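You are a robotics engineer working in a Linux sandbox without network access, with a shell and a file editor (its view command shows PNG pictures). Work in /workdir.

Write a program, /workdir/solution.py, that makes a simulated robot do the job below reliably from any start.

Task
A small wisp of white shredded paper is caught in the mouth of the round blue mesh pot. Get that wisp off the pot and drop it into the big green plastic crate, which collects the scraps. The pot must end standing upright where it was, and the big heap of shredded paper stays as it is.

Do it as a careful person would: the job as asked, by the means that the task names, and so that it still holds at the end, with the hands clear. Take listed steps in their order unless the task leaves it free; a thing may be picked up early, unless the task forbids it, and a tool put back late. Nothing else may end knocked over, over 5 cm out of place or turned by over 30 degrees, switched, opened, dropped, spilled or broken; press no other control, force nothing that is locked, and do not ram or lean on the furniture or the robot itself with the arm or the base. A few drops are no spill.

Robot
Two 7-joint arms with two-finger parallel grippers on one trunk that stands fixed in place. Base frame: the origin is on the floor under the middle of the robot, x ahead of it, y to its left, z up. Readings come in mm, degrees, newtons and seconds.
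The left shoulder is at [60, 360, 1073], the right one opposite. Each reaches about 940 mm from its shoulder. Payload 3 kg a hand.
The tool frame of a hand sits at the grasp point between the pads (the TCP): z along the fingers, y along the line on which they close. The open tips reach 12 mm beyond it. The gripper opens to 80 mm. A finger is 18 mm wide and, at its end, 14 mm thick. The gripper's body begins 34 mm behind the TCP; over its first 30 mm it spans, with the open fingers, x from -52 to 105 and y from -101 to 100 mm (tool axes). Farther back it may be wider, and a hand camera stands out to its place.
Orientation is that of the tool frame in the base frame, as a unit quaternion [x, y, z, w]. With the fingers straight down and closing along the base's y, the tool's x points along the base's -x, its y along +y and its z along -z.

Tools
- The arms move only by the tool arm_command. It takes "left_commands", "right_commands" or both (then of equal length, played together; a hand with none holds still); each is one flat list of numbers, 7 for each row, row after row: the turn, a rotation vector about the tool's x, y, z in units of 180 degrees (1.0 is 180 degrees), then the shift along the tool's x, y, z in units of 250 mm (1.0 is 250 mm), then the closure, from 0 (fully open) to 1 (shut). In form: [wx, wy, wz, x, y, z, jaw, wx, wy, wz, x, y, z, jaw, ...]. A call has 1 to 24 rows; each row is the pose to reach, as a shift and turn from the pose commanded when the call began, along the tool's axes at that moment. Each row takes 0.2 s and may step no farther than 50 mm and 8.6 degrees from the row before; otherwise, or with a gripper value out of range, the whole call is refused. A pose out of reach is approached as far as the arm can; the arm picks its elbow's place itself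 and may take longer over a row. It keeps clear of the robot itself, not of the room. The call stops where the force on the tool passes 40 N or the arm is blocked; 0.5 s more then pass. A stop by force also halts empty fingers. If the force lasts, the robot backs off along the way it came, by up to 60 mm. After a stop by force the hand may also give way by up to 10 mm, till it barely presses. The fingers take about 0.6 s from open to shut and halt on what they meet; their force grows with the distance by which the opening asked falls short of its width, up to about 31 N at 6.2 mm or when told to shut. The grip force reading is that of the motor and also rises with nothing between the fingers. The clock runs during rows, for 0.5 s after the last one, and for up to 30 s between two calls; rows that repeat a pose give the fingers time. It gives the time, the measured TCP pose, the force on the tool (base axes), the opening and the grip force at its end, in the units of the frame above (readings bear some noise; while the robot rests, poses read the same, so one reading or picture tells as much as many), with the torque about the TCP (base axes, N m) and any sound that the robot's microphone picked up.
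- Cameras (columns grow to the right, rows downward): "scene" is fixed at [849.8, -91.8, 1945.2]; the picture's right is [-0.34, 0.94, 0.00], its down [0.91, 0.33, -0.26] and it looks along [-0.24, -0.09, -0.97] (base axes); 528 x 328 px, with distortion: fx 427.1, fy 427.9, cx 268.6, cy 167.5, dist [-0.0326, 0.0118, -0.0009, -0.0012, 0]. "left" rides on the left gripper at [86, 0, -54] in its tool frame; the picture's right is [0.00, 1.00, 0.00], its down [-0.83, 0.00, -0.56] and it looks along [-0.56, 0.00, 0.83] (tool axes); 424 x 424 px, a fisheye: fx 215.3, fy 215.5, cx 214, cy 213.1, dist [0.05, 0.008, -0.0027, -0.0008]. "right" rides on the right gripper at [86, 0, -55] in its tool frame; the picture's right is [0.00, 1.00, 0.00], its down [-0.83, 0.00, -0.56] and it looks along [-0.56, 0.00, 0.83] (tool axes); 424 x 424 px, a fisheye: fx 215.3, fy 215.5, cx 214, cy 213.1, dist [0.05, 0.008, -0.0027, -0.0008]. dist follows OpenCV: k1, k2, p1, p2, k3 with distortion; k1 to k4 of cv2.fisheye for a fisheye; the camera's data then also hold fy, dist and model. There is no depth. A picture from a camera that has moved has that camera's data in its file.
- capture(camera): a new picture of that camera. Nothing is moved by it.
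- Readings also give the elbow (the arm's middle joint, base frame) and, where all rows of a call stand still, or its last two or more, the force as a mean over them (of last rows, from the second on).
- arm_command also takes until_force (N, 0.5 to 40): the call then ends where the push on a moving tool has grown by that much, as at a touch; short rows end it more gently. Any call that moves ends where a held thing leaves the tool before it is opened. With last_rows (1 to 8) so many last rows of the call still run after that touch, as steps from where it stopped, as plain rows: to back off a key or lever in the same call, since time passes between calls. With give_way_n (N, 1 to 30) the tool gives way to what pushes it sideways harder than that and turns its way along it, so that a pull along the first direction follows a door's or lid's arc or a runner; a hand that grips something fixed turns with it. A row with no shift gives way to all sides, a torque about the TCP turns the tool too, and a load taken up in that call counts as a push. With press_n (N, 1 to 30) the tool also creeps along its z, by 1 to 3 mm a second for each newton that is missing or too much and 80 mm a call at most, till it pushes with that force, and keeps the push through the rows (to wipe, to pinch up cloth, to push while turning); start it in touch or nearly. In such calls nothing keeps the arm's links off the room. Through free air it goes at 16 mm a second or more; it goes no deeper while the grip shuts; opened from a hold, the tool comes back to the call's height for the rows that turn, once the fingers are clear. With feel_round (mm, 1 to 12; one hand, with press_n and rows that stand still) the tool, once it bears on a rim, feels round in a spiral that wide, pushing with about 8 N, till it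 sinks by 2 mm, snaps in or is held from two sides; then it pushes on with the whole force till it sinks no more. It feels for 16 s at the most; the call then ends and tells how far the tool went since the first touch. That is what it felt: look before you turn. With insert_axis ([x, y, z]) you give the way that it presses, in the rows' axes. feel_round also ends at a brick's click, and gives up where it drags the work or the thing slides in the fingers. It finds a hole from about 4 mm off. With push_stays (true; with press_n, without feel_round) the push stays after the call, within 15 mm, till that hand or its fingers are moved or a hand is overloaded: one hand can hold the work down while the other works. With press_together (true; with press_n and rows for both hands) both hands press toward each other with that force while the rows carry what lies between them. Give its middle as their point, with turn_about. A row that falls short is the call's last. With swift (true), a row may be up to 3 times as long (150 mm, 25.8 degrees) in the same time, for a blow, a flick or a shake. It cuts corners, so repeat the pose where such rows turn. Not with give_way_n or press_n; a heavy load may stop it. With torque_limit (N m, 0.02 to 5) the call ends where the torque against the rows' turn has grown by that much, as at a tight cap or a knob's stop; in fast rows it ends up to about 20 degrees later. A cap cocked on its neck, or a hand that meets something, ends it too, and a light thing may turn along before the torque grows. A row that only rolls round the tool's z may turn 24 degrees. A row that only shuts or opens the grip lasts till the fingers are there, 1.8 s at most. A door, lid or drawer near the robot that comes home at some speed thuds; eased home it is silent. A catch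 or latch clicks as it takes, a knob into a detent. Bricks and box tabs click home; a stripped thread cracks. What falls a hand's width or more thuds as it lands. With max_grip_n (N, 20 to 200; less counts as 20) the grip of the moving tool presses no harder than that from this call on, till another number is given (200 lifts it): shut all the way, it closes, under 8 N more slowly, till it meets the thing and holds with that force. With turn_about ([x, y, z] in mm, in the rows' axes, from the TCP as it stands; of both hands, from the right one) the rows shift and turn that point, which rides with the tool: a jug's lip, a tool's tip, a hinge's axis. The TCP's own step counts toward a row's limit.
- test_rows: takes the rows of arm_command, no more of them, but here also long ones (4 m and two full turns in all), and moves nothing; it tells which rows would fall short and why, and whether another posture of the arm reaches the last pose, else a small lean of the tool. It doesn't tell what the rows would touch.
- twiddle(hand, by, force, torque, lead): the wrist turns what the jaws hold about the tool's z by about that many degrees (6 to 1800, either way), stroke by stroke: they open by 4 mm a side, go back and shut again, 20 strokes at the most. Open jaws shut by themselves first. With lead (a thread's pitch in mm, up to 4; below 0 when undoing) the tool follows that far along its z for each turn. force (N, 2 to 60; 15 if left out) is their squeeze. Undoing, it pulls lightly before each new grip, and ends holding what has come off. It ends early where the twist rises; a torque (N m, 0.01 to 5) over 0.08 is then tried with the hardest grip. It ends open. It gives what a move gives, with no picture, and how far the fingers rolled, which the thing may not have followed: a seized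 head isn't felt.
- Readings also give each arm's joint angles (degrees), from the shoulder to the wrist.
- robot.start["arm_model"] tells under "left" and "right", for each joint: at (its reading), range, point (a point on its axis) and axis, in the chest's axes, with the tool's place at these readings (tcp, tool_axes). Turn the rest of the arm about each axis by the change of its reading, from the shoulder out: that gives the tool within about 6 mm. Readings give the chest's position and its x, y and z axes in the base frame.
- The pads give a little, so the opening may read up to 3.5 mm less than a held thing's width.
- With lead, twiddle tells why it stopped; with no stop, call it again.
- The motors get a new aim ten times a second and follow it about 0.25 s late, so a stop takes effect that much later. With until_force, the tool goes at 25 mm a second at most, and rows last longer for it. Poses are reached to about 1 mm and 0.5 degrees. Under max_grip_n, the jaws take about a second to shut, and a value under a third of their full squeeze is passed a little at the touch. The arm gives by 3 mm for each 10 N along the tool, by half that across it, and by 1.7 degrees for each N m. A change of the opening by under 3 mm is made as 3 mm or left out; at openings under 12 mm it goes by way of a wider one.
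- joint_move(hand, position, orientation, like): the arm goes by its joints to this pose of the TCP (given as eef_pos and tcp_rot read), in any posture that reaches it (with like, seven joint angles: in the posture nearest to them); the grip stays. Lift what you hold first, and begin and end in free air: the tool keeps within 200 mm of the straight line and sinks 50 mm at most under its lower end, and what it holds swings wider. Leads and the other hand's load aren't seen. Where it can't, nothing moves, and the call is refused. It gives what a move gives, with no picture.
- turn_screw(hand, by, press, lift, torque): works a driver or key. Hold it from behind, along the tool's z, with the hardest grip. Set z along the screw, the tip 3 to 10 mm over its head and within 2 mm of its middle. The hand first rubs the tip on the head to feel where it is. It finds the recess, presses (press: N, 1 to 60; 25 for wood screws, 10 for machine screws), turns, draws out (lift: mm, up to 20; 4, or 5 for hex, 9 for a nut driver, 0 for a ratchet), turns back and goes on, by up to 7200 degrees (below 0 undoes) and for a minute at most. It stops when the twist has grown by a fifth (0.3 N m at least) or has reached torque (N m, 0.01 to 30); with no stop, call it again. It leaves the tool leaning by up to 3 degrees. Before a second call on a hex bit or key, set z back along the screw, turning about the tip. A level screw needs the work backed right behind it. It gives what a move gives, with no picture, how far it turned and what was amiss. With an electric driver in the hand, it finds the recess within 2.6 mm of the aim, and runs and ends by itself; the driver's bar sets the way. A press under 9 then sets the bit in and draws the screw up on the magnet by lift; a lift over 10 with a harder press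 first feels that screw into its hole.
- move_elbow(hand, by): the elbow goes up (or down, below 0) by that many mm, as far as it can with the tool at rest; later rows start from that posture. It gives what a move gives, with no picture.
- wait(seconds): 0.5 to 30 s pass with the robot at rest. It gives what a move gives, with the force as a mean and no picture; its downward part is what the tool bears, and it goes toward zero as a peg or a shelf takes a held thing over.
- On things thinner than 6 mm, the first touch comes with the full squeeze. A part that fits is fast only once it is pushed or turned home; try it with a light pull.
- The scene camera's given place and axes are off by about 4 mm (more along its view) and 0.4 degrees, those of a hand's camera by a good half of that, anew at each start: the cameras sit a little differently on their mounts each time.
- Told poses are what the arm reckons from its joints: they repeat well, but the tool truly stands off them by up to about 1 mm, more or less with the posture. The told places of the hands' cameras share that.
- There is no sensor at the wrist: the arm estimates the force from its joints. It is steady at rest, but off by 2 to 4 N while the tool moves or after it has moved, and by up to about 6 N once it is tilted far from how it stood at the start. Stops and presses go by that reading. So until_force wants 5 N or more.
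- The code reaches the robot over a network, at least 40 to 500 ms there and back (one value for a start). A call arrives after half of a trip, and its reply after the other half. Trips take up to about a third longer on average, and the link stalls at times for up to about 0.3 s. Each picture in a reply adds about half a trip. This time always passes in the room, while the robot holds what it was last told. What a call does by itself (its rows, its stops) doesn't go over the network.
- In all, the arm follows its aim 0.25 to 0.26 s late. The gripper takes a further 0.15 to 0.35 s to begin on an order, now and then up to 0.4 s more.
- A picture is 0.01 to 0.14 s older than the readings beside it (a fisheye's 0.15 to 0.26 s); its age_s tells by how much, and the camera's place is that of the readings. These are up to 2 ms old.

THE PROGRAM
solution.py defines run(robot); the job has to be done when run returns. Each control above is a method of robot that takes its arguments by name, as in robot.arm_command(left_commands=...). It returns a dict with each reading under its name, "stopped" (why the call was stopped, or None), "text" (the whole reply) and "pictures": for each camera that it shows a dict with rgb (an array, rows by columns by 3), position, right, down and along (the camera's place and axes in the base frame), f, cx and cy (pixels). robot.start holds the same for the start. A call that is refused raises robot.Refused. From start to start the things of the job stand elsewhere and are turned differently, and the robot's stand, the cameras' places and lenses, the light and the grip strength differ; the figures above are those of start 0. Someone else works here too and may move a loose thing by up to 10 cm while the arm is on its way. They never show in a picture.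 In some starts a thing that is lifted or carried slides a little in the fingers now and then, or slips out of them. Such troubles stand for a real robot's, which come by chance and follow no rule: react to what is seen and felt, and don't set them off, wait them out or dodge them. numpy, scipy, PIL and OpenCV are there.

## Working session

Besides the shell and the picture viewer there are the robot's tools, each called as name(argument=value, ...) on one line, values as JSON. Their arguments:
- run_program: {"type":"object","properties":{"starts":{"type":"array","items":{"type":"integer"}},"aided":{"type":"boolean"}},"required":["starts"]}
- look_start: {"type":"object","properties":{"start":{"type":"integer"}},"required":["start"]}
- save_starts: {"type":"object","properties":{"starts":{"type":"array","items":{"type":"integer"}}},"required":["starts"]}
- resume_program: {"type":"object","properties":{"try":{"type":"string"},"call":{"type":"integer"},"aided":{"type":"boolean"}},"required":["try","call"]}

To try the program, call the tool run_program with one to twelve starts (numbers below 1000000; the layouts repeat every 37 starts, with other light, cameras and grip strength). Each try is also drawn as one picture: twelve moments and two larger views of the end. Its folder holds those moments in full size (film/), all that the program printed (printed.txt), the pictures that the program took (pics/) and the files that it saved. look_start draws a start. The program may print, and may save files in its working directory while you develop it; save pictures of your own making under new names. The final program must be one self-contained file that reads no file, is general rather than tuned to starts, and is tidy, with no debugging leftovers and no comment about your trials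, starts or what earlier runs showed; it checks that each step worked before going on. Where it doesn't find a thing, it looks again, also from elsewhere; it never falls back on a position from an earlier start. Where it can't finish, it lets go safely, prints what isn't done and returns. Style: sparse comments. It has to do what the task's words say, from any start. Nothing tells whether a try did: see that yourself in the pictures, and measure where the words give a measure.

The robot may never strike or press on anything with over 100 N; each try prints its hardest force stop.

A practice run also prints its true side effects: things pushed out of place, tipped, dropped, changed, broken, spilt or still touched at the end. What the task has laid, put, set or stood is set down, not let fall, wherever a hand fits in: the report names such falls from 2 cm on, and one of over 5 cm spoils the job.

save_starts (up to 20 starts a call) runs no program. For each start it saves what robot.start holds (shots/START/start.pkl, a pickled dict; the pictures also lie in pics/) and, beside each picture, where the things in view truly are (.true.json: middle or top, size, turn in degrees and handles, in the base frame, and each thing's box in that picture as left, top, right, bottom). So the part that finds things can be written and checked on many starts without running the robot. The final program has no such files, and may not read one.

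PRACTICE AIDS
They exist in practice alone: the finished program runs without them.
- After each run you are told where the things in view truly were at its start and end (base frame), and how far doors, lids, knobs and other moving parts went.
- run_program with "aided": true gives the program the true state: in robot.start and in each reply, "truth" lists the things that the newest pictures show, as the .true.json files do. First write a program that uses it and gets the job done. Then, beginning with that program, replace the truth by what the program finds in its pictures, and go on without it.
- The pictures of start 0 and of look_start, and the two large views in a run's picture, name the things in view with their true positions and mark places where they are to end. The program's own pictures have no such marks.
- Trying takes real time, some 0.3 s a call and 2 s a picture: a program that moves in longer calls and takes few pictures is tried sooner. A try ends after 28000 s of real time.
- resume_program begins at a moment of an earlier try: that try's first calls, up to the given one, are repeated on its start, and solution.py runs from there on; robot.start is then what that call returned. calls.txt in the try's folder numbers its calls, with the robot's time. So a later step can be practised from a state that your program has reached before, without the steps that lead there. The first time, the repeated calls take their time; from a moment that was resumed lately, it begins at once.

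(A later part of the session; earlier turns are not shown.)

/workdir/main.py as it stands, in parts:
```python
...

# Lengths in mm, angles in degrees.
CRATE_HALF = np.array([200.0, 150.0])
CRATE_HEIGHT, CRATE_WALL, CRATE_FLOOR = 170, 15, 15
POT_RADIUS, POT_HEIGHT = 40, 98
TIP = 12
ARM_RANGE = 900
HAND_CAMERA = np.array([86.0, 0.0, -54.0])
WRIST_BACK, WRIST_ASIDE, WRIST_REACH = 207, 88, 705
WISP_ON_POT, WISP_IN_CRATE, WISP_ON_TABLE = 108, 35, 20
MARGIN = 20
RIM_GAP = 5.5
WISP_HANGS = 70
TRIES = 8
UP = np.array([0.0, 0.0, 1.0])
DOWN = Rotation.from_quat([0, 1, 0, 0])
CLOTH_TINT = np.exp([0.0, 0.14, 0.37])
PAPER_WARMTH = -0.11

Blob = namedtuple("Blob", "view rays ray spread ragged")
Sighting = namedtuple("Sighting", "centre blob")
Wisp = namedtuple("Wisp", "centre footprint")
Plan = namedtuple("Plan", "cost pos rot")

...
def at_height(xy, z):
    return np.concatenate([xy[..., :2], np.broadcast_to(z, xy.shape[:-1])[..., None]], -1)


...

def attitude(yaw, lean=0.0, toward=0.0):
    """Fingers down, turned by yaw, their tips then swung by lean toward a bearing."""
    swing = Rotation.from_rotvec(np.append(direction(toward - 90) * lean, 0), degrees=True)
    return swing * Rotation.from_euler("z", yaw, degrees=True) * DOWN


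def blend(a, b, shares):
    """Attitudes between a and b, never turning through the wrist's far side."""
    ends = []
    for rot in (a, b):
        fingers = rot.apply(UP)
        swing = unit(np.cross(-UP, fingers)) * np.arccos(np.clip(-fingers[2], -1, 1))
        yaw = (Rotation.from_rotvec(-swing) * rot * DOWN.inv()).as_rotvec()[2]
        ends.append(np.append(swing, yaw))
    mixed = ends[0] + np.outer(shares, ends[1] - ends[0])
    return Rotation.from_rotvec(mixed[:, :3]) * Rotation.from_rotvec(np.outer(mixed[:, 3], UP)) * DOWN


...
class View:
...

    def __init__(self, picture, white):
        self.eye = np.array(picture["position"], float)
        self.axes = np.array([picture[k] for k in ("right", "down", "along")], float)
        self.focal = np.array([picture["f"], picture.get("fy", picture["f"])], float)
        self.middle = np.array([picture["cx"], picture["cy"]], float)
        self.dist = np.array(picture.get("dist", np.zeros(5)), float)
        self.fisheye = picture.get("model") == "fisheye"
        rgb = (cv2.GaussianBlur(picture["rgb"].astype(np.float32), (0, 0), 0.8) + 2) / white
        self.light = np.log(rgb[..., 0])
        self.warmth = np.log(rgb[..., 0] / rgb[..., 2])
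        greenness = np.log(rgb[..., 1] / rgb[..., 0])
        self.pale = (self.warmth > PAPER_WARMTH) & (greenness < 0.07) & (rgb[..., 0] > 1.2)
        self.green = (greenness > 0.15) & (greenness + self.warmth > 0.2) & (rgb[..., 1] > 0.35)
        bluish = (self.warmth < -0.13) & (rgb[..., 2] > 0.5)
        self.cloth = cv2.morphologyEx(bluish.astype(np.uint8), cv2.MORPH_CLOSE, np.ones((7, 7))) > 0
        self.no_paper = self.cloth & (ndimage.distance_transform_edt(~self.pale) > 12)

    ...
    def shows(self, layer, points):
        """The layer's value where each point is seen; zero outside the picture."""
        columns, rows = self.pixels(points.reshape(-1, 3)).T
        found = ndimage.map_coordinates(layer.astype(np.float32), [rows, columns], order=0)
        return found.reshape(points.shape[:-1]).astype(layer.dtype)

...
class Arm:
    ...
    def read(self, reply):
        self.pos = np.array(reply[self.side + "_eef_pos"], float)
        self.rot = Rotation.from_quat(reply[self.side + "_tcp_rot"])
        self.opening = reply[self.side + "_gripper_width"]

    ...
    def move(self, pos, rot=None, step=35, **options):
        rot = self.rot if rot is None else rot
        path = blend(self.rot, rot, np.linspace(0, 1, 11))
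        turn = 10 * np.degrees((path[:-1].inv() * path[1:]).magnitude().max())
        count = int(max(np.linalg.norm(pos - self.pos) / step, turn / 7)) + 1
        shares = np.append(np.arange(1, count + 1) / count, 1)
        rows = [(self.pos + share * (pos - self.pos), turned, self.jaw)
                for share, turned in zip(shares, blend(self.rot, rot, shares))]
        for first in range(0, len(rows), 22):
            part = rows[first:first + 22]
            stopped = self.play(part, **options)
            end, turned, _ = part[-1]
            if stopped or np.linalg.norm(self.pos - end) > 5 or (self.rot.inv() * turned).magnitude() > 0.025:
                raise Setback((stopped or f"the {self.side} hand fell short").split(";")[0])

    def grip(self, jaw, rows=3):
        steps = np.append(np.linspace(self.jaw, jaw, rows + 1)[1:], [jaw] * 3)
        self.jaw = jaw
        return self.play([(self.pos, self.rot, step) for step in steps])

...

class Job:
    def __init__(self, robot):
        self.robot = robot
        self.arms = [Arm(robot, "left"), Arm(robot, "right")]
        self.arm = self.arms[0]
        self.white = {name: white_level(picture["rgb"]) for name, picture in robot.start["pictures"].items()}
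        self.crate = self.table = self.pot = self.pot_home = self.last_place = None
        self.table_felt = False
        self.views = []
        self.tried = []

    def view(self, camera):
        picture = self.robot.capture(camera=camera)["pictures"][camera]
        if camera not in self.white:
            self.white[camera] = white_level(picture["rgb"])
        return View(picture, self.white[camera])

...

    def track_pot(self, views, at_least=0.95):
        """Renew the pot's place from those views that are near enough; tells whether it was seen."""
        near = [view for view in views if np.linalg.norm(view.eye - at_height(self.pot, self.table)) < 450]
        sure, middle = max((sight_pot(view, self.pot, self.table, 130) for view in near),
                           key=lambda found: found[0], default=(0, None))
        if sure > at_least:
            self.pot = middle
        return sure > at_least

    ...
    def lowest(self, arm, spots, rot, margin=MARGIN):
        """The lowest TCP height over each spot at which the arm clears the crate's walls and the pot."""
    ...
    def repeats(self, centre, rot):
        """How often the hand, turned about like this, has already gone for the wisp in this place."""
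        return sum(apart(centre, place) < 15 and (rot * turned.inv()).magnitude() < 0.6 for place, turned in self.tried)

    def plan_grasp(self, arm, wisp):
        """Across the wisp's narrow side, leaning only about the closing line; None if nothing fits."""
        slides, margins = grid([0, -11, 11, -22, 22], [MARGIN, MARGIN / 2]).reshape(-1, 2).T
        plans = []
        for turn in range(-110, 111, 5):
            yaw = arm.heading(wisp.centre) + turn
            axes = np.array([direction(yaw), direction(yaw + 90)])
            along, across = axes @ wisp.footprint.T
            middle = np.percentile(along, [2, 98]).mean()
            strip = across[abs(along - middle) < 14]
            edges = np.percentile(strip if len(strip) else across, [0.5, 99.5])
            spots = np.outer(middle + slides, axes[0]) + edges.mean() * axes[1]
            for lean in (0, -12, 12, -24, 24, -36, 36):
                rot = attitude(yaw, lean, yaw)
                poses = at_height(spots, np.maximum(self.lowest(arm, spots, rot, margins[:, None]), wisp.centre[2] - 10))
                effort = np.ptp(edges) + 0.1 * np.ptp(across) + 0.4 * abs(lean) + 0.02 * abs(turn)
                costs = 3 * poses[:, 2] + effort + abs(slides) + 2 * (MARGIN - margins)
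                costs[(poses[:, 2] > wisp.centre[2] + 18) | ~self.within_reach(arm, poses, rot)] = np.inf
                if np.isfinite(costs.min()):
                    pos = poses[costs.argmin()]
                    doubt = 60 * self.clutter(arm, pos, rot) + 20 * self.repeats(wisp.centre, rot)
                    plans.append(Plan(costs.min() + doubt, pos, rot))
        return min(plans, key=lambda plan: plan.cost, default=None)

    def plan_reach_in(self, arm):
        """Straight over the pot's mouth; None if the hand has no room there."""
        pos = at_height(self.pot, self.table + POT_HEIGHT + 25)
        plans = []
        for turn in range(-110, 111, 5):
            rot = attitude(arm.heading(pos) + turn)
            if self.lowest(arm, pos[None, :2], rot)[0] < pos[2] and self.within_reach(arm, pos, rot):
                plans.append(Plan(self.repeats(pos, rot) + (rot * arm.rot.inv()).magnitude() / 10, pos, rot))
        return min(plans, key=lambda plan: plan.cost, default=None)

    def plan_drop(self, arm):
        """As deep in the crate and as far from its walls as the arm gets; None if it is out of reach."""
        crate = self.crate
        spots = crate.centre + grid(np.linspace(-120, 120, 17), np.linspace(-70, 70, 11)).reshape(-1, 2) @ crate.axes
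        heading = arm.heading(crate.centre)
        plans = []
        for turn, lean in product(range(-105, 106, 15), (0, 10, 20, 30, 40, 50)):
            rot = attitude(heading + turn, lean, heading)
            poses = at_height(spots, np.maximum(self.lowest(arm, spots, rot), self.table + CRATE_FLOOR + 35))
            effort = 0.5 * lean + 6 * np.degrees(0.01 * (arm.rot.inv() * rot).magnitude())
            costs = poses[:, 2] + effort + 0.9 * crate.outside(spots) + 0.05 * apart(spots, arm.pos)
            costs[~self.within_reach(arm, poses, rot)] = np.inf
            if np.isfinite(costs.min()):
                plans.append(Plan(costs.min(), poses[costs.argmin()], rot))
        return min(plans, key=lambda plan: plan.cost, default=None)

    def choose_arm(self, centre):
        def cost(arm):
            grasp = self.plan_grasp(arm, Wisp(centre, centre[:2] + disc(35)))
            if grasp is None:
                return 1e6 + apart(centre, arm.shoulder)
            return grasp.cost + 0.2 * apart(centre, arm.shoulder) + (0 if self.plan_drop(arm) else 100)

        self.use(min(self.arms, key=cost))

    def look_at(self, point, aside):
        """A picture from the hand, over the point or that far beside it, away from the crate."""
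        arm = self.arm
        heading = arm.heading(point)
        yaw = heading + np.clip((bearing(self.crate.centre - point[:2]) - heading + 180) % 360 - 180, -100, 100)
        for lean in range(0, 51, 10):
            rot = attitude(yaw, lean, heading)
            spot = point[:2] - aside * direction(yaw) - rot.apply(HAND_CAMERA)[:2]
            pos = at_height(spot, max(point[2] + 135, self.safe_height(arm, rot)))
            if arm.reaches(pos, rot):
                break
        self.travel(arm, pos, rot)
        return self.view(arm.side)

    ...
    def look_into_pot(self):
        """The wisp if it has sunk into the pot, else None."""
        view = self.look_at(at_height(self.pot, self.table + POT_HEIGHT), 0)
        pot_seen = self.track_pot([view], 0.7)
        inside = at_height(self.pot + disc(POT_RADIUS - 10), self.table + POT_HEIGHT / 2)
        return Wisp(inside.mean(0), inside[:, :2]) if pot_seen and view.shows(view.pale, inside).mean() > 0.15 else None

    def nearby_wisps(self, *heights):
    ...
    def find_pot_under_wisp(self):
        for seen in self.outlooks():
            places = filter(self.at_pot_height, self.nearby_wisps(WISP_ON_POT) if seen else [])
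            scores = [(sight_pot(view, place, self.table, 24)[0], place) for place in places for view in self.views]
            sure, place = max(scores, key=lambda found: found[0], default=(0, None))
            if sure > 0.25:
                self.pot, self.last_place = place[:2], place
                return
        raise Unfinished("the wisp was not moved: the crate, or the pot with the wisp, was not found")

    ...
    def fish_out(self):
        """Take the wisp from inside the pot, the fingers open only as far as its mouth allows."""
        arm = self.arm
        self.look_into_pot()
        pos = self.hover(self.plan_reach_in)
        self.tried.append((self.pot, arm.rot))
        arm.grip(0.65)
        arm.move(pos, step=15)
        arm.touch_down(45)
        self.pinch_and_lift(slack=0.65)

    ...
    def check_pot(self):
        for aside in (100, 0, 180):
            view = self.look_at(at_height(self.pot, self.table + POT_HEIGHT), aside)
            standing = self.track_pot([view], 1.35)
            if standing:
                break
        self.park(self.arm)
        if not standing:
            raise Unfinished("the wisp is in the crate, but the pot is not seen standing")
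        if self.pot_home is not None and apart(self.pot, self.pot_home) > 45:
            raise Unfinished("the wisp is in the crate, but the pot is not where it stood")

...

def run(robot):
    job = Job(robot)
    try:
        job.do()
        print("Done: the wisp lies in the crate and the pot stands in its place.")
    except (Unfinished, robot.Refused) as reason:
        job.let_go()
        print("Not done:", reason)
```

```bash
cd /workdir && python - <<'EOF'
import re
s=open('main.py').read()
def rep(a,b,n=1):
    global s
    assert s.count(a)==n,(s.count(a),a)
    s=s.replace(a,b)
rep('6 * np.degrees(0.01 * (arm.rot.inv() * rot).magnitude())','0.06 * turn_between(arm.rot, rot)')
rep('self.repeats(pos, rot) + (rot * arm.rot.inv()).magnitude() / 10','self.repeats(pos, rot) + turn_between(arm.rot, rot) / 600')
rep('(rot * turned.inv()).magnitude() < 0.6','turn_between(turned, rot) < 33')
rep('10 * np.degrees((path[:-1].inv() * path[1:]).magnitude().max())','10 * turn_between(path[:-1], path[1:]).max()')
rep('(self.rot.inv() * turned).magnitude() > 0.025','turn_between(self.rot, turned) > 1.5')
rep('''def blend(a, b, shares):''','''def turn_between(a, b):
    return np.degrees((a.inv() * b).magnitude())


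def blend(a, b, shares):''')
rep('min(plans, key=lambda plan: plan.cost, default=None)','cheapest(plans)',3)
rep('''def attitude(yaw''','''def cheapest(plans):
    return min(plans, key=lambda plan: plan.cost, default=None)


def attitude(yaw''')
rep('''                poses = at_height(spots, np.maximum(self.lowest(arm, spots, rot, margins[:, None]), wisp.centre[2] - 10))
''','''                heights = np.maximum(self.lowest(arm, spots, rot, margins[:, None]), wisp.centre[2] - 10)
                poses = at_height(spots, heights)
''')
rep('3 * poses[:, 2] + effort','3 * heights + effort')
rep('(poses[:, 2] > wisp.centre[2] + 18)','(heights > wisp.centre[2] + 18)')
rep('''        return Wisp(inside.mean(0), inside[:, :2]) if pot_seen and view.shows(view.pale, inside).mean() > 0.15 else None
''','''        if pot_seen and view.shows(view.pale, inside).mean() > 0.15:
            return Wisp(inside.mean(0), inside[:, :2])
        return None
''')
rep('at_least=0.95','at_least=POT_SEEN'); rep('self.track_pot([view], 0.7)','self.track_pot([view], POT_PARTLY_SEEN)')
rep('self.track_pot([view], 1.35)','self.track_pot([view], POT_WHOLLY_SEEN)'); rep('if sure > 0.25:','if sure > POT_GLIMPSED:')
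rep('arm.grip(0.65)','arm.grip(JAW_IN_POT)'); rep('slack=0.65','slack=JAW_IN_POT')
i=s.index('# Lengths in mm'); j=s.index('Blob = namedtuple')
s=s[:i]+'''# Lengths in mm, angles in degrees.
CRATE_HALF = np.array([200.0, 150.0])
CRATE_HEIGHT, CRATE_WALL, CRATE_FLOOR = 170, 15, 15
POT_RADIUS, POT_HEIGHT = 40, 98
WISP_ON_POT, WISP_IN_CRATE, WISP_ON_TABLE = 108, 35, 20  # its height over the table
WISP_HANGS = 70

TIP = 12
HAND_CAMERA = np.array([86.0, 0.0, -54.0])
ARM_RANGE, WRIST_REACH, WRIST_BACK, WRIST_ASIDE = 900, 705, 207, 88
MARGIN, RIM_GAP = 20, 5.5
JAW_IN_POT = 0.65
TRIES = 8

CLOTH_TINT = np.exp([0.0, 0.14, 0.37])
PAPER_WARMTH = -0.11  # log of red over blue
POT_GLIMPSED, POT_PARTLY_SEEN, POT_SEEN, POT_WHOLLY_SEEN = 0.25, 0.7, 0.95, 1.35  # scores of sight_pot

UP = np.array([0.0, 0.0, 1.0])
DOWN = Rotation.from_quat([0, 1, 0, 0])

'''+s[j:]
head,rest=s.split('class Job:\n'); body,tail=rest.split('\n\ndef run(robot):')
M={m.split('(')[0]:'    def '+m.rstrip()+'\n' for m in body.split('    def ')[1:] if not m.startswith('cost(')}
# the nested helper of choose_arm
k=body.index('    def choose_arm'); M['choose_arm']=body[k:body.index('    def look_at')].rstrip()+'\n'
M['__init__']=M['__init__'].replace('''        self.robot = robot
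''','''        super().__init__()
        self.robot = robot
''').replace('''        self.crate = self.table = self.pot = self.pot_home = self.last_place = None
        self.table_felt = False
        self.views = []
        self.tried = []
''','''        self.pot_home = self.last_place = None
        self.table_felt = False
''')
A='at_pot_height in_pot safe_height lowest clutter within_reach repeats plan_free_spot plan_grasp plan_reach_in plan_drop'.split()
B='__init__ view look_round track_pot rise travel hover park other use choose_arm outlooks look_at examine look_into_pot nearby_wisps find_pot_under_wisp feel_table find_wisp holding pick fish_out pinch_and_lift get_wisp deliver set_down check_pot do let_go'.split()
assert set(A+B)==set(M),set(M)^set(A+B)
s=head+'''class Layout:
    """What is known of the table, and the poses that fit into it."""

    def __init__(self):
        self.crate = self.table = self.pot = None
        self.views = []
        self.tried = []

'''+'\n'.join(M[k] for k in A)+'\n\nclass Job(Layout):\n'+'\n'.join(M[k] for k in B)+'\n\ndef run(robot):'+tail
open('main.py','w').write(s)
EOF
python -c "import main" && awk 'length>120{print FILENAME": "FNR": "length}' main.py; wc -l main.py
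python - <<'EOF'
import ast,re
s=open('/workdir/main.py').read(); t=ast.parse(s)
names=[n.name for n in ast.walk(t) if isinstance(n,(ast.FunctionDef,ast.ClassDef))]+[n.id for n in ast.walk(t) if isinstance(n,ast.Name) and isinstance(n.ctx,ast.Store)]+[n.attr for n in ast.walk(t) if isinstance(n,ast.Attribute) and isinstance(n.ctx,ast.Store)]+[a.name for n in ast.walk(t) if isinstance(n,(ast.Import,ast.ImportFrom)) for a in n.names]
print('used once:',[n for n in set(names) if len(re.findall(r'\b'+re.escape(n)+r'\b',s))<2])
EOF
for d in runs/026_* runs/025_*; do grep -B1 -m1 "holding -> True" $d/log.txt | head -1 | sed 's/.* w //'; done | tr '\n' ' '; sed -n 1,135p main.py
```

```text
830 main.py
used once: ['numpy', 'run']
3.1  4.0  3.4  3.0  4.4  4.2  3.7  3.5  3.7  2.8  2.1  3.2  3.1  3.6  1.8  2.6  3.7  1.0  3.6  3.2  """Take the wisp of shredded paper off the blue mesh pot and drop it into the green crate."""
from collections import namedtuple
from itertools import combinations, product

import cv2
import numpy as np
from scipy import ndimage
from scipy.optimize import least_squares
from scipy.spatial import ConvexHull
from scipy.spatial.transform import Rotation

# Lengths in mm, angles in degrees.
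CRATE_HALF = np.array([200.0, 150.0])
CRATE_HEIGHT, CRATE_WALL, CRATE_FLOOR = 170, 15, 15
POT_RADIUS, POT_HEIGHT = 40, 98
WISP_ON_POT, WISP_IN_CRATE, WISP_ON_TABLE = 108, 35, 20  # its height over the table
WISP_HANGS = 70

TIP = 12
HAND_CAMERA = np.array([86.0, 0.0, -54.0])
ARM_RANGE, WRIST_REACH, WRIST_BACK, WRIST_ASIDE = 900, 705, 207, 88
MARGIN, RIM_GAP = 20, 5.5
JAW_IN_POT = 0.65
TRIES = 8

CLOTH_TINT = np.exp([0.0, 0.14, 0.37])
PAPER_WARMTH = -0.11  # log of red over blue
POT_GLIMPSED, POT_PARTLY_SEEN, POT_SEEN, POT_WHOLLY_SEEN = 0.25, 0.7, 0.95, 1.35  # scores of sight_pot

UP = np.array([0.0, 0.0, 1.0])
DOWN = Rotation.from_quat([0, 1, 0, 0])

Blob = namedtuple("Blob", "view rays ray spread ragged")
Sighting = namedtuple("Sighting", "centre blob")
Wisp = namedtuple("Wisp", "centre footprint")
Plan = namedtuple("Plan", "cost pos rot")


class Setback(Exception):
    """A step went wrong and can be tried again."""


class Unfinished(Exception):
    """The job cannot be finished."""


def unit(v):
    return v / np.maximum(np.linalg.norm(v, axis=-1, keepdims=True), 1e-9)


def apart(a, b):
    return np.linalg.norm(np.asarray(a)[..., :2] - np.asarray(b)[..., :2], axis=-1)


def direction(angle):
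    return np.array([np.cos(np.radians(angle)), np.sin(np.radians(angle))])


def bearing(v):
    return np.degrees(np.arctan2(v[1], v[0]))


def grid(*axes):
    return np.stack(np.meshgrid(*axes, indexing="ij"), -1).astype(float)


def square(half, step=1):
    return grid(*[np.arange(-half, half + 1, step)] * 2)


def disc(radius):
    points = square(radius, 2)
    return points[apart(points, [0, 0]) < radius]


def at_height(xy, z):
    return np.concatenate([xy[..., :2], np.broadcast_to(z, xy.shape[:-1])[..., None]], -1)


def beyond_hull(points, corners):
    """How far level points lie outside the convex hull of corners, negative inside it."""
    sides = ConvexHull(corners[:, :2], qhull_options="QJ").equations
    return (points[:, :2] @ sides[:, :2].T + sides[:, 2]).max(1)


def cheapest(plans):
    return min(plans, key=lambda plan: plan.cost, default=None)


def attitude(yaw, lean=0.0, toward=0.0):
    """Fingers down, turned by yaw, their tips then swung by lean toward a bearing."""
    swing = Rotation.from_rotvec(np.append(direction(toward - 90) * lean, 0), degrees=True)
    return swing * Rotation.from_euler("z", yaw, degrees=True) * DOWN


def turn_between(a, b):
    return np.degrees((a.inv() * b).magnitude())


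def blend(a, b, shares):
    """Attitudes between a and b, never turning through the wrist's far side."""
    ends = []
    for rot in (a, b):
        fingers = rot.apply(UP)
        swing = unit(np.cross(-UP, fingers)) * np.arccos(np.clip(-fingers[2], -1, 1))
        yaw = (Rotation.from_rotvec(-swing) * rot * DOWN.inv()).as_rotvec()[2]
        ends.append(np.append(swing, yaw))
    mixed = ends[0] + np.outer(shares, ends[1] - ends[0])
    return Rotation.from_rotvec(mixed[:, :3]) * Rotation.from_rotvec(np.outer(mixed[:, 3], UP)) * DOWN


def white_level(rgb):
    """A camera's colour cast and brightness, taken from the blue tablecloth."""
    soft = cv2.GaussianBlur(rgb.astype(np.float32), (0, 0), 4) + 2
    blueness = np.minimum(np.log(soft[..., 2] / soft[..., 0]), 2 * np.log(soft[..., 2] / soft[..., 1]))
    lit = soft.max(2) > 25
    level = np.percentile(blueness[lit], 98.5)
    for _ in range(6):
        cloth = lit & (abs(blueness - level) < 0.08)
        level = np.median(blueness[cloth])
    return np.median(soft[cloth], 0) / CLOTH_TINT


class View:
    """A picture, sorted by colour, with its camera's geometry."""

    def __init__(self, picture, white):
        self.eye = np.array(picture["position"], float)
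        self.axes = np.array([picture[k] for k in ("right", "down", "along")], float)
        self.focal = np.array([picture["f"], picture.get("fy", picture["f"])], float)
        self.middle = np.array([picture["cx"], picture["cy"]], float)
        self.dist = np.array(picture.get("dist", np.zeros(5)), float)
        self.fisheye = picture.get("model") == "fisheye"
        rgb = (cv2.GaussianBlur(picture["rgb"].astype(np.float32), (0, 0), 0.8) + 2) / white
        self.light = np.log(rgb[..., 0])
```

```bash
cd /workdir && cp main.py solution.py && cp main.py main_v3.py && md5sum solution.py
```

```text
7138479efe4832b8864f13ff276b7a96  solution.py
```

run_program(starts=[1000,1001,1002,1003,1004,1005,1006,1007,1008,1009,1010,1011])

```text
start 1000: the program ran to its end; ended at 94 s after 57 calls; force stops 0; side effects: none; picture: runs/027_start1000/film.png
truly, at the start (base frame, mm): wisp of shredded paper middle [680.0, 110.0, 865.0], turned -90.0 degrees; delivery crate middle [686.0, -270.0, 845.0], turned 81.0 degrees; pen pot middle [680.0, 110.0, 809.0], turned -90.0 degrees
truly, at the end (base frame, mm): wisp of shredded paper middle [715.0, -260.0, 791.0]; delivery crate middle [686.0, -270.0, 845.0], turned 81.0 degrees
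truly, parts that move: upper blank right front tab turns from 90 (shut) to 0 (open) degrees: -0 at the start, -0 to -0 on the way, -0 at the end; lower blank right front tab turns from 90 (shut) to 0 (open) degrees: -0 at the start, -0 to -0 on the way, -0 at the end; upper blank right wall turns from 90 (shut) to 0 (open) degrees: 0 at the start, 0 to 0 on the way, 0 at the end; upper blank front wall turns from 90 (shut) to 0 (open) degrees: 0 at the start, 0 to 0 on the way, 0 at the end
Done: the wisp lies in the crate and the pot stands in its place.

start 1001: the program ran to its end; ended at 95 s after 57 calls; force stops 0; side effects: none; picture: runs/027_start1001/film.png
truly, at the start (base frame, mm): wisp of shredded paper middle [630.0, 160.0, 865.0], turned -90.0 degrees; delivery crate middle [697.0, -276.0, 845.0], turned -152.0 degrees; pen pot middle [630.0, 160.0, 809.0], turned -90.0 degrees; gift with a red bow middle [910.0, 257.0, 859.0], turned -89.0 degrees
truly, at the end (base frame, mm): wisp of shredded paper middle [669.0, -347.0, 791.0]; delivery crate middle [697.0, -276.0, 845.0], turned -152.0 degrees
truly, parts that move: upper blank right front tab turns from 90 (shut) to 0 (open) degrees: -0 at the start, -0 to -0 on the way, -0 at the end; lower blank right front tab turns from 90 (shut) to 0 (open) degrees: -0 at the start, -0 to -0 on the way, -0 at the end; tape roll turns from 0 (shut) to 360 (open) degrees: -0 at the start, -0 to -0 on the way, -0 at the end; upper blank right wall turns from 90 (shut) to 0 (open) degrees: 0 at the start, 0 to 0 on the way, 0 at the end
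Done: the wisp lies in the crate and the pot stands in its place.

start 1002: the program ran to its end; ended at 95 s after 56 calls; force stops 0; side effects: none; picture: runs/027_start1002/film.png
truly, at the start (base frame, mm): wisp of shredded paper middle [730.0, 110.0, 865.0], turned -90.0 degrees; delivery crate middle [759.0, -305.0, 845.0], turned -50.0 degrees; pen pot middle [730.0, 110.0, 809.0], turned -90.0 degrees
truly, at the end (base frame, mm): wisp of shredded paper middle [729.0, -306.0, 790.0]; delivery crate middle [759.0, -305.0, 845.0], turned -50.0 degrees
truly, parts that move: upper blank right front tab turns from 90 (shut) to 0 (open) degrees: -0 at the start, -0 to -0 on the way, -0 at the end; lower blank right front tab turns from 90 (shut) to 0 (open) degrees: -0 at the start, -0 to -0 on the way, -0 at the end; upper blank right wall turns from 90 (shut) to 0 (open) degrees: 0 at the start, 0 to 0 on the way, 0 at the end; upper blank front wall turns from 90 (shut) to 0 (open) degrees: 0 at the start, 0 to 0 on the way, 0 at the end
Done: the wisp lies in the crate and the pot stands in its place.

start 1003: the program ran to its end; ended at 100 s after 58 calls; force stops 0; side effects: none; picture: runs/027_start1003/film.png
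truly, at the start (base frame, mm): wisp of shredded paper middle [680.0, 210.0, 865.0], turned -90.0 degrees; delivery crate middle [703.0, -45.0, 845.0], turned 8.0 degrees; pen pot middle [680.0, 210.0, 809.0], turned -90.0 degrees
truly, at the end (base frame, mm): wisp of shredded paper middle [698.0, -36.0, 792.0]; delivery crate middle [703.0, -45.0, 845.0], turned 8.0 degrees
truly, parts that move: upper blank right front tab turns from 90 (shut) to 0 (open) degrees: -0 at the start, -0 to -0 on the way, -0 at the end; lower blank right front tab turns from 90 (shut) to 0 (open) degrees: -0 at the start, -0 to -0 on the way, -0 at the end; tape roll turns from 0 (shut) to 360 (open) degrees: -0 at the start, -0 to -0 on the way, -0 at the end; upper blank right wall turns from 90 (shut) to 0 (open) degrees: 0 at the start, 0 to 0 on the way, 0 at the end; lower blank right wall turns from 90 (shut) to 0 (open) degrees: 0 at the start, 0 to 0 on the way, 0 at the end
Done: the wisp lies in the crate and the pot stands in its place.

start 1004: the program ran to its end; ended at 114 s after 58 calls; force stops 0; side effects: none; picture: runs/027_start1004/film.png
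truly, at the start (base frame, mm): wisp of shredded paper middle [680.0, 160.0, 865.0], turned -90.0 degrees; delivery crate middle [719.0, -192.0, 845.0], turned 94.0 degrees; pen pot middle [680.0, 160.0, 809.0], turned -90.0 degrees
truly, at the end (base frame, mm): wisp of shredded paper middle [716.0, -141.0, 787.0]; delivery crate middle [719.0, -192.0, 845.0], turned 94.0 degrees
truly, parts that move: upper blank right front tab turns from 90 (shut) to 0 (open) degrees: -0 at the start, -0 to -0 on the way, -0 at the end; lower blank right front tab turns from 90 (shut) to 0 (open) degrees: -0 at the start, -0 to -0 on the way, -0 at the end; tape roll turns from 0 (shut) to 360 (open) degrees: -0 at the start, -0 to -0 on the way, -0 at the end; upper blank right wall turns from 90 (shut) to 0 (open) degrees: 0 at the start, 0 to 0 on the way, 0 at the end
Done: the wisp lies in the crate and the pot stands in its place.

start 1005: the program ran to its end; ended at 104 s after 57 calls; force stops 0; side effects: none; picture: runs/027_start1005/film.png
truly, at the start (base frame, mm): wisp of shredded paper middle [680.0, 160.0, 865.0], turned -90.0 degrees; delivery crate middle [705.0, -207.0, 845.0], turned 175.0 degrees; pen pot middle [680.0, 160.0, 809.0], turned -90.0 degrees
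truly, at the end (base frame, mm): wisp of shredded paper middle [661.0, -238.0, 792.0]; delivery crate middle [705.0, -207.0, 845.0], turned 175.0 degrees
truly, parts that move: upper blank right front tab turns from 90 (shut) to 0 (open) degrees: -0 at the start, -0 to -0 on the way, -0 at the end; lower blank right front tab turns from 90 (shut) to 0 (open) degrees: -0 at the start, -0 to -0 on the way, -0 at the end; tape roll turns from 0 (shut) to 360 (open) degrees: -0 at the start, -0 to -0 on the way, -0 at the end; upper blank right wall turns from 90 (shut) to 0 (open) degrees: 0 at the start, 0 to 0 on the way, 0 at the end
Done: the wisp lies in the crate and the pot stands in its place.

start 1006: the program ran to its end; ended at 113 s after 57 calls; force stops 0; side effects: none; picture: runs/027_start1006/film.png
truly, at the start (base frame, mm): wisp of shredded paper middle [630.0, 210.0, 865.0], turned -90.0 degrees; delivery crate middle [662.0, -260.0, 845.0], turned -13.0 degrees; pen pot middle [630.0, 210.0, 809.0], turned -90.0 degrees
truly, at the end (base frame, mm): wisp of shredded paper middle [637.0, -249.0, 788.0]; delivery crate middle [662.0, -260.0, 845.0], turned -13.0 degrees
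Done: the wisp lies in the crate and the pot stands in its place.

start 1007: the program ran to its end; ended at 119 s after 58 calls; force stops 0; side effects: none; picture: runs/027_start1007/film.png
truly, at the start (base frame, mm): wisp of shredded paper middle [680.0, 210.0, 865.0], turned -90.0 degrees; delivery crate middle [685.0, -115.0, 845.0], turned 85.0 degrees; pen pot middle [680.0, 210.0, 809.0], turned -90.0 degrees
truly, at the end (base frame, mm): wisp of shredded paper middle [680.0, -65.0, 792.0]; delivery crate middle [685.0, -115.0, 845.0], turned 85.0 degrees
truly, parts that move: upper blank right front tab turns from 90 (shut) to 0 (open) degrees: -0 at the start, -0 to -0 on the way, -0 at the end; lower blank right front tab turns from 90 (shut) to 0 (open) degrees: -0 at the start, -0 to -0 on the way, -0 at the end; tape roll turns from 0 (shut) to 360 (open) degrees: -0 at the start, -0 to -0 on the way, -0 at the end; upper blank right wall turns from 90 (shut) to 0 (open) degrees: 0 at the start, 0 to 0 on the way, 0 at the end
Done: the wisp lies in the crate and the pot stands in its place.

start 1008: the program ran to its end; ended at 116 s after 57 calls; force stops 0; side effects: none; picture: runs/027_start1008/film.png
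truly, at the start (base frame, mm): wisp of shredded paper middle [680.0, 160.0, 865.0], turned -90.0 degrees; delivery crate middle [734.0, -227.0, 845.0], turned -42.0 degrees; pen pot middle [680.0, 160.0, 809.0], turned -90.0 degrees
truly, at the end (base frame, mm): wisp of shredded paper middle [708.0, -198.0, 792.0]; delivery crate middle [734.0, -227.0, 845.0], turned -42.0 degrees
truly, parts that move: upper blank right front tab turns from 90 (shut) to 0 (open) degrees: -0 at the start, -0 to -0 on the way, -0 at the end; lower blank right front tab turns from 90 (shut) to 0 (open) degrees: -0 at the start, -0 to -0 on the way, -0 at the end; upper blank right wall turns from 90 (shut) to 0 (open) degrees: 0 at the start, 0 to 0 on the way, 0 at the end; tape roll turns from 0 (shut) to 360 (open) degrees: -0 at the start, -0 to -0 on the way, -0 at the end
Done: the wisp lies in the crate and the pot stands in its place.

start 1009: the program ran to its end; ended at 100 s after 58 calls; force stops 0; side effects: none; picture: runs/027_start1009/film.png
truly, at the start (base frame, mm): wisp of shredded paper middle [630.0, 160.0, 865.0], turned -90.0 degrees; delivery crate middle [655.0, -233.0, 845.0], turned 86.0 degrees; pen pot middle [630.0, 160.0, 809.0], turned -90.0 degrees
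truly, at the end (base frame, mm): wisp of shredded paper middle [667.0, -174.0, 789.0]; delivery crate middle [655.0, -233.0, 845.0], turned 86.0 degrees
truly, parts that move: upper blank right front tab turns from 90 (shut) to 0 (open) degrees: -0 at the start, -0 to -0 on the way, -0 at the end; lower blank right front tab turns from 90 (shut) to 0 (open) degrees: -0 at the start, -0 to -0 on the way, -0 at the end; upper blank right wall turns from 90 (shut) to 0 (open) degrees: 0 at the start, 0 to 0 on the way, 0 at the end; tape roll turns from 0 (shut) to 360 (open) degrees: -0 at the start, -0 to -0 on the way, -0 at the end
Done: the wisp lies in the crate and the pot stands in its place.

start 1010: the program ran to its end; ended at 106 s after 57 calls; force stops 0; side effects: none; picture: runs/027_start1010/film.png
truly, at the start (base frame, mm): wisp of shredded paper middle [630.0, 160.0, 865.0], turned -90.0 degrees; delivery crate middle [684.0, -322.0, 845.0], turned -177.0 degrees; pen pot middle [630.0, 160.0, 809.0], turned -90.0 degrees
truly, at the end (base frame, mm): wisp of shredded paper middle [627.0, -395.0, 792.0]; delivery crate middle [684.0, -322.0, 845.0], turned -177.0 degrees
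Done: the wisp lies in the crate and the pot stands in its place.

start 1011: the program ran to its end; ended at 99 s after 57 calls; force stops 0; side effects: none; picture: runs/027_start1011/film.png
truly, at the start (base frame, mm): wisp of shredded paper middle [680.0, 160.0, 865.0], turned -90.0 degrees; delivery crate middle [751.0, -242.0, 845.0], turned 134.0 degrees
truly, at the end (base frame, mm): wisp of shredded paper middle [794.0, -259.0, 787.0]; delivery crate middle [751.0, -242.0, 845.0], turned 134.0 degrees
truly, parts that move: upper blank right front tab turns from 90 (shut) to 0 (open) degrees: -0 at the start, -0 to -0 on the way, -0 at the end; lower blank right front tab turns from 90 (shut) to 0 (open) degrees: -0 at the start, -0 to -0 on the way, -0 at the end; tape roll turns from 0 (shut) to 360 (open) degrees: -0 at the start, -0 to -0 on the way, -0 at the end; upper blank right wall turns from 90 (shut) to 0 (open) degrees: 0 at the start, 0 to 0 on the way, 0 at the end
Done: the wisp lies in the crate and the pot stands in its place.
```

run_program(starts=[1012,1013,1014,1015,1016,1017,1018,1019,1020,1021,1022,1023])

```text
start 1012: the program ran to its end; ended at 91 s after 57 calls; force stops 0; side effects: none; picture: runs/028_start1012/film.png
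truly, at the start (base frame, mm): wisp of shredded paper middle [730.0, 160.0, 865.0], turned -90.0 degrees; delivery crate middle [753.0, -143.0, 845.0], turned 19.0 degrees; pen pot middle [730.0, 160.0, 809.0], turned -90.0 degrees
truly, at the end (base frame, mm): wisp of shredded paper middle [719.0, -165.0, 792.0]; delivery crate middle [753.0, -143.0, 845.0], turned 19.0 degrees
truly, parts that move: upper blank right front tab turns from 90 (shut) to 0 (open) degrees: -0 at the start, -0 to -0 on the way, -0 at the end; lower blank right front tab turns from 90 (shut) to 0 (open) degrees: -0 at the start, -0 to -0 on the way, -0 at the end; tape roll turns from 0 (shut) to 360 (open) degrees: -0 at the start, -0 to -0 on the way, -0 at the end; upper blank right wall turns from 90 (shut) to 0 (open) degrees: 0 at the start, 0 to 0 on the way, 0 at the end
Done: the wisp lies in the crate and the pot stands in its place.

start 1013: the program ran to its end; ended at 96 s after 57 calls; force stops 0; side effects: none; picture: runs/028_start1013/film.png
truly, at the start (base frame, mm): wisp of shredded paper middle [730.0, 160.0, 865.0], turned -90.0 degrees; delivery crate middle [753.0, -133.0, 845.0], turned -152.0 degrees
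truly, at the end (base frame, mm): wisp of shredded paper middle [722.0, -180.0, 791.0]; delivery crate middle [753.0, -133.0, 845.0], turned -152.0 degrees
truly, parts that move: upper blank right front tab turns from 90 (shut) to 0 (open) degrees: -0 at the start, -0 to -0 on the way, -0 at the end; lower blank right front tab turns from 90 (shut) to 0 (open) degrees: -0 at the start, -0 to -0 on the way, -0 at the end; upper blank right wall turns from 90 (shut) to 0 (open) degrees: 0 at the start, 0 to 0 on the way, 0 at the end; upper blank front wall turns from 90 (shut) to 0 (open) degrees: 0 at the start, 0 to 0 on the way, 0 at the end
Done: the wisp lies in the crate and the pot stands in its place.

start 1014: the program ran to its end; ended at 93 s after 57 calls; force stops 0; side effects: none; picture: runs/028_start1014/film.png
truly, at the start (base frame, mm): wisp of shredded paper middle [680.0, 160.0, 865.0], turned -90.0 degrees; delivery crate middle [649.0, -306.0, 845.0], turned 79.0 degrees
truly, at the end (base frame, mm): wisp of shredded paper middle [738.0, -309.0, 792.0]; delivery crate middle [649.0, -306.0, 845.0], turned 79.0 degrees
truly, parts that move: upper blank right front tab turns from 90 (shut) to 0 (open) degrees: -0 at the start, -0 to -0 on the way, -0 at the end; lower blank right front tab turns from 90 (shut) to 0 (open) degrees: -0 at the start, -0 to -0 on the way, -0 at the end; tape roll turns from 0 (shut) to 360 (open) degrees: -0 at the start, -0 to -0 on the way, -0 at the end; upper blank right wall turns from 90 (shut) to 0 (open) degrees: 0 at the start, 0 to 0 on the way, 0 at the end
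Done: the wisp lies in the crate and the pot stands in its place.

start 1015: the program ran to its end; ended at 96 s after 56 calls; force stops 0; side effects: none; picture: runs/028_start1015/film.png
truly, at the start (base frame, mm): wisp of shredded paper middle [730.0, 160.0, 865.0], turned -90.0 degrees; delivery crate middle [745.0, -325.0, 845.0], turned 167.0 degrees; pen pot middle [730.0, 160.0, 809.0], turned -90.0 degrees
truly, at the end (base frame, mm): wisp of shredded paper middle [706.0, -330.0, 791.0]; delivery crate middle [745.0, -325.0, 845.0], turned 167.0 degrees
truly, parts that move: upper blank right front tab turns from 90 (shut) to 0 (open) degrees: -0 at the start, -0 to -0 on the way, -0 at the end; lower blank right front tab turns from 90 (shut) to 0 (open) degrees: -0 at the start, -0 to -0 on the way, -0 at the end; tape roll turns from 0 (shut) to 360 (open) degrees: -0 at the start, -0 to -0 on the way, -0 at the end; upper blank right wall turns from 90 (shut) to 0 (open) degrees: 0 at the start, 0 to 0 on the way, 0 at the end
Done: the wisp lies in the crate and the pot stands in its place.

start 1016: the program ran to its end; ended at 109 s after 57 calls; force stops 0; side effects: none; picture: runs/028_start1016/film.png
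truly, at the start (base frame, mm): wisp of shredded paper middle [680.0, 160.0, 865.0], turned -90.0 degrees; delivery crate middle [704.0, -277.0, 845.0], turned 131.0 degrees; pen pot middle [680.0, 160.0, 809.0], turned -90.0 degrees
truly, at the end (base frame, mm): wisp of shredded paper middle [666.0, -320.0, 792.0]; delivery crate middle [704.0, -277.0, 845.0], turned 131.0 degrees
truly, parts that move: upper blank right front tab turns from 90 (shut) to 0 (open) degrees: -0 at the start, -0 to -0 on the way, -0 at the end; lower blank right front tab turns from 90 (shut) to 0 (open) degrees: -0 at the start, -0 to -0 on the way, -0 at the end; tape roll turns from 0 (shut) to 360 (open) degrees: -0 at the start, -0 to -0 on the way, -0 at the end; upper blank right wall turns from 90 (shut) to 0 (open) degrees: 0 at the start, 0 to 0 on the way, 0 at the end
Done: the wisp lies in the crate and the pot stands in its place.

start 1017: the program ran to its end; ended at 105 s after 56 calls; force stops 0; side effects: none; picture: runs/028_start1017/film.png
truly, at the start (base frame, mm): wisp of shredded paper middle [730.0, 160.0, 865.0], turned -90.0 degrees; delivery crate middle [779.0, -201.0, 845.0], turned 21.0 degrees
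truly, at the end (base frame, mm): wisp of shredded paper middle [754.0, -243.0, 792.0]; delivery crate middle [779.0, -201.0, 845.0], turned 21.0 degrees
truly, parts that move: upper blank right front tab turns from 90 (shut) to 0 (open) degrees: -0 at the start, -0 to -0 on the way, -0 at the end; lower blank right front tab turns from 90 (shut) to 0 (open) degrees: -0 at the start, -0 to -0 on the way, -0 at the end; tape roll turns from 0 (shut) to 360 (open) degrees: -0 at the start, -0 to -0 on the way, -0 at the end; upper blank right wall turns from 90 (shut) to 0 (open) degrees: 0 at the start, 0 to 0 on the way, 0 at the end
Done: the wisp lies in the crate and the pot stands in its place.

start 1018: the program ran to its end; ended at 100 s after 57 calls; force stops 0; side effects: none; picture: runs/028_start1018/film.png
truly, at the start (base frame, mm): wisp of shredded paper middle [630.0, 110.0, 865.0], turned -90.0 degrees; delivery crate middle [714.0, -189.0, 845.0], turned 95.0 degrees; pen pot middle [630.0, 110.0, 809.0], turned -90.0 degrees
truly, at the end (base frame, mm): wisp of shredded paper middle [711.0, -146.0, 791.0]; delivery crate middle [714.0, -189.0, 845.0], turned 96.0 degrees
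truly, parts that move: upper blank right front tab turns from 90 (shut) to 0 (open) degrees: -0 at the start, -0 to -0 on the way, -0 at the end; lower blank right front tab turns from 90 (shut) to 0 (open) degrees: -0 at the start, -0 to -0 on the way, -0 at the end; upper blank right wall turns from 90 (shut) to 0 (open) degrees: 0 at the start, 0 to 0 on the way, 0 at the end; upper blank front wall turns from 90 (shut) to 0 (open) degrees: 0 at the start, 0 to 0 on the way, 0 at the end
Done: the wisp lies in the crate and the pot stands in its place.

start 1019: the program ran to its end; ended at 115 s after 58 calls; force stops 0; side effects: none; picture: runs/028_start1019/film.png
truly, at the start (base frame, mm): wisp of shredded paper middle [630.0, 160.0, 865.0], turned -90.0 degrees; delivery crate middle [633.0, -134.0, 845.0], turned 100.0 degrees
truly, at the end (base frame, mm): wisp of shredded paper middle [627.0, -88.0, 790.0]; delivery crate middle [633.0, -134.0, 845.0], turned 100.0 degrees
truly, parts that move: upper blank right front tab turns from 90 (shut) to 0 (open) degrees: -0 at the start, -0 to -0 on the way, -0 at the end; lower blank right front tab turns from 90 (shut) to 0 (open) degrees: -0 at the start, -0 to -0 on the way, -0 at the end; tape roll turns from 0 (shut) to 360 (open) degrees: -0 at the start, -0 to -0 on the way, -0 at the end; upper blank right wall turns from 90 (shut) to 0 (open) degrees: 0 at the start, 0 to 0 on the way, 0 at the end
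Done: the wisp lies in the crate and the pot stands in its place.

start 1020: the program ran to its end; ended at 90 s after 57 calls; force stops 0; side effects: none; picture: runs/028_start1020/film.png
truly, at the start (base frame, mm): wisp of shredded paper middle [680.0, 160.0, 865.0], turned -90.0 degrees; delivery crate middle [730.0, -203.0, 845.0], turned -123.0 degrees; pen pot middle [680.0, 160.0, 809.0], turned -90.0 degrees
truly, at the end (base frame, mm): wisp of shredded paper middle [782.0, -166.0, 790.0]; delivery crate middle [730.0, -203.0, 845.0], turned -123.0 degrees
truly, parts that move: upper blank right front tab turns from 90 (shut) to 0 (open) degrees: -0 at the start, -0 to -0 on the way, -0 at the end; lower blank right front tab turns from 90 (shut) to 0 (open) degrees: -0 at the start, -0 to -0 on the way, -0 at the end; tape roll turns from 0 (shut) to 360 (open) degrees: -0 at the start, -0 to -0 on the way, -0 at the end; upper blank right wall turns from 90 (shut) to 0 (open) degrees: 0 at the start, 0 to 0 on the way, 0 at the end; lower blank right wall turns from 90 (shut) to 0 (open) degrees: 0 at the start, 0 to 0 on the way, 0 at the end
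Done: the wisp lies in the crate and the pot stands in its place.

start 1021: the program ran to its end; ended at 106 s after 58 calls; force stops 0; side effects: none; picture: runs/028_start1021/film.png
truly, at the start (base frame, mm): wisp of shredded paper middle [680.0, 210.0, 865.0], turned -90.0 degrees; delivery crate middle [721.0, -101.0, 845.0], turned -29.0 degrees; pen pot middle [680.0, 210.0, 809.0], turned -90.0 degrees
truly, at the end (base frame, mm): wisp of shredded paper middle [674.0, -72.0, 791.0]; delivery crate middle [721.0, -101.0, 845.0], turned -29.0 degrees
truly, parts that move: upper blank right front tab turns from 90 (shut) to 0 (open) degrees: -0 at the start, -0 to -0 on the way, -0 at the end; lower blank right front tab turns from 90 (shut) to 0 (open) degrees: -0 at the start, -0 to -0 on the way, -0 at the end; tape roll turns from 0 (shut) to 360 (open) degrees: -0 at the start, -0 to -0 on the way, -0 at the end; upper blank right wall turns from 90 (shut) to 0 (open) degrees: 0 at the start, 0 to 0 on the way, 0 at the end; lower blank right wall turns from 90 (shut) to 0 (open) degrees: 0 at the start, 0 to 0 on the way, 0 at the end
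Done: the wisp lies in the crate and the pot stands in its place.

start 1022: the program ran to its end; ended at 115 s after 58 calls; force stops 0; side effects: none; picture: runs/028_start1022/film.png
truly, at the start (base frame, mm): wisp of shredded paper middle [630.0, 210.0, 865.0], turned -90.0 degrees; delivery crate middle [657.0, -208.0, 845.0], turned -157.0 degrees; pen pot middle [630.0, 210.0, 809.0], turned -90.0 degrees
truly, at the end (base frame, mm): wisp of shredded paper middle [609.0, -223.0, 792.0]; delivery crate middle [657.0, -208.0, 845.0], turned -157.0 degrees
truly, parts that move: upper blank right front tab turns from 90 (shut) to 0 (open) degrees: -0 at the start, -0 to -0 on the way, -0 at the end; lower blank right front tab turns from 90 (shut) to 0 (open) degrees: -0 at the start, -0 to -0 on the way, -0 at the end; tape roll turns from 0 (shut) to 360 (open) degrees: -0 at the start, -0 to -0 on the way, -0 at the end; upper blank right wall turns from 90 (shut) to 0 (open) degrees: 0 at the start, 0 to 0 on the way, 0 at the end; lower blank right wall turns from 90 (shut) to 0 (open) degrees: 0 at the start, 0 to 0 on the way, 0 at the end
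Done: the wisp lies in the crate and the pot stands in its place.

start 1023: the program ran to its end; ended at 91 s after 57 calls; force stops 0; side effects: none; picture: runs/028_start1023/film.png
truly, at the start (base frame, mm): wisp of shredded paper middle [680.0, 160.0, 865.0], turned -90.0 degrees; delivery crate middle [703.0, -193.0, 845.0], turned 22.0 degrees; pen pot middle [680.0, 160.0, 809.0], turned -90.0 degrees
truly, at the end (base frame, mm): wisp of shredded paper middle [656.0, -233.0, 790.0]; delivery crate middle [703.0, -193.0, 845.0], turned 22.0 degrees
truly, parts that move: upper blank right front tab turns from 90 (shut) to 0 (open) degrees: -0 at the start, -0 to -0 on the way, -0 at the end; lower blank right front tab turns from 90 (shut) to 0 (open) degrees: -0 at the start, -0 to -0 on the way, -0 at the end; tape roll turns from 0 (shut) to 360 (open) degrees: -0 at the start, -0 to -0 on the way, -0 at the end; upper blank right wall turns from 90 (shut) to 0 (open) degrees: 0 at the start, 0 to 0 on the way, 0 at the end
Done: the wisp lies in the crate and the pot stands in its place.
```

```bash
cd /workdir && cmp main.py solution.py && md5sum solution.py && wc -l solution.py && ls runs | tail -30
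```

```text
7138479efe4832b8864f13ff276b7a96  solution.py
830 solution.py
026_start326
026_start327
026_start328
026_start329
026_start330
026_start331
027_start1000
027_start1001
027_start1002
027_start1003
027_start1004
027_start1005
027_start1006
027_start1007
027_start1008
027_start1009
027_start1010
027_start1011
028_start1012
028_start1013
028_start1014
028_start1015
028_start1016
028_start1017
028_start1018
028_start1019
028_start1020
028_start1021
028_start1022
028_start1023
```

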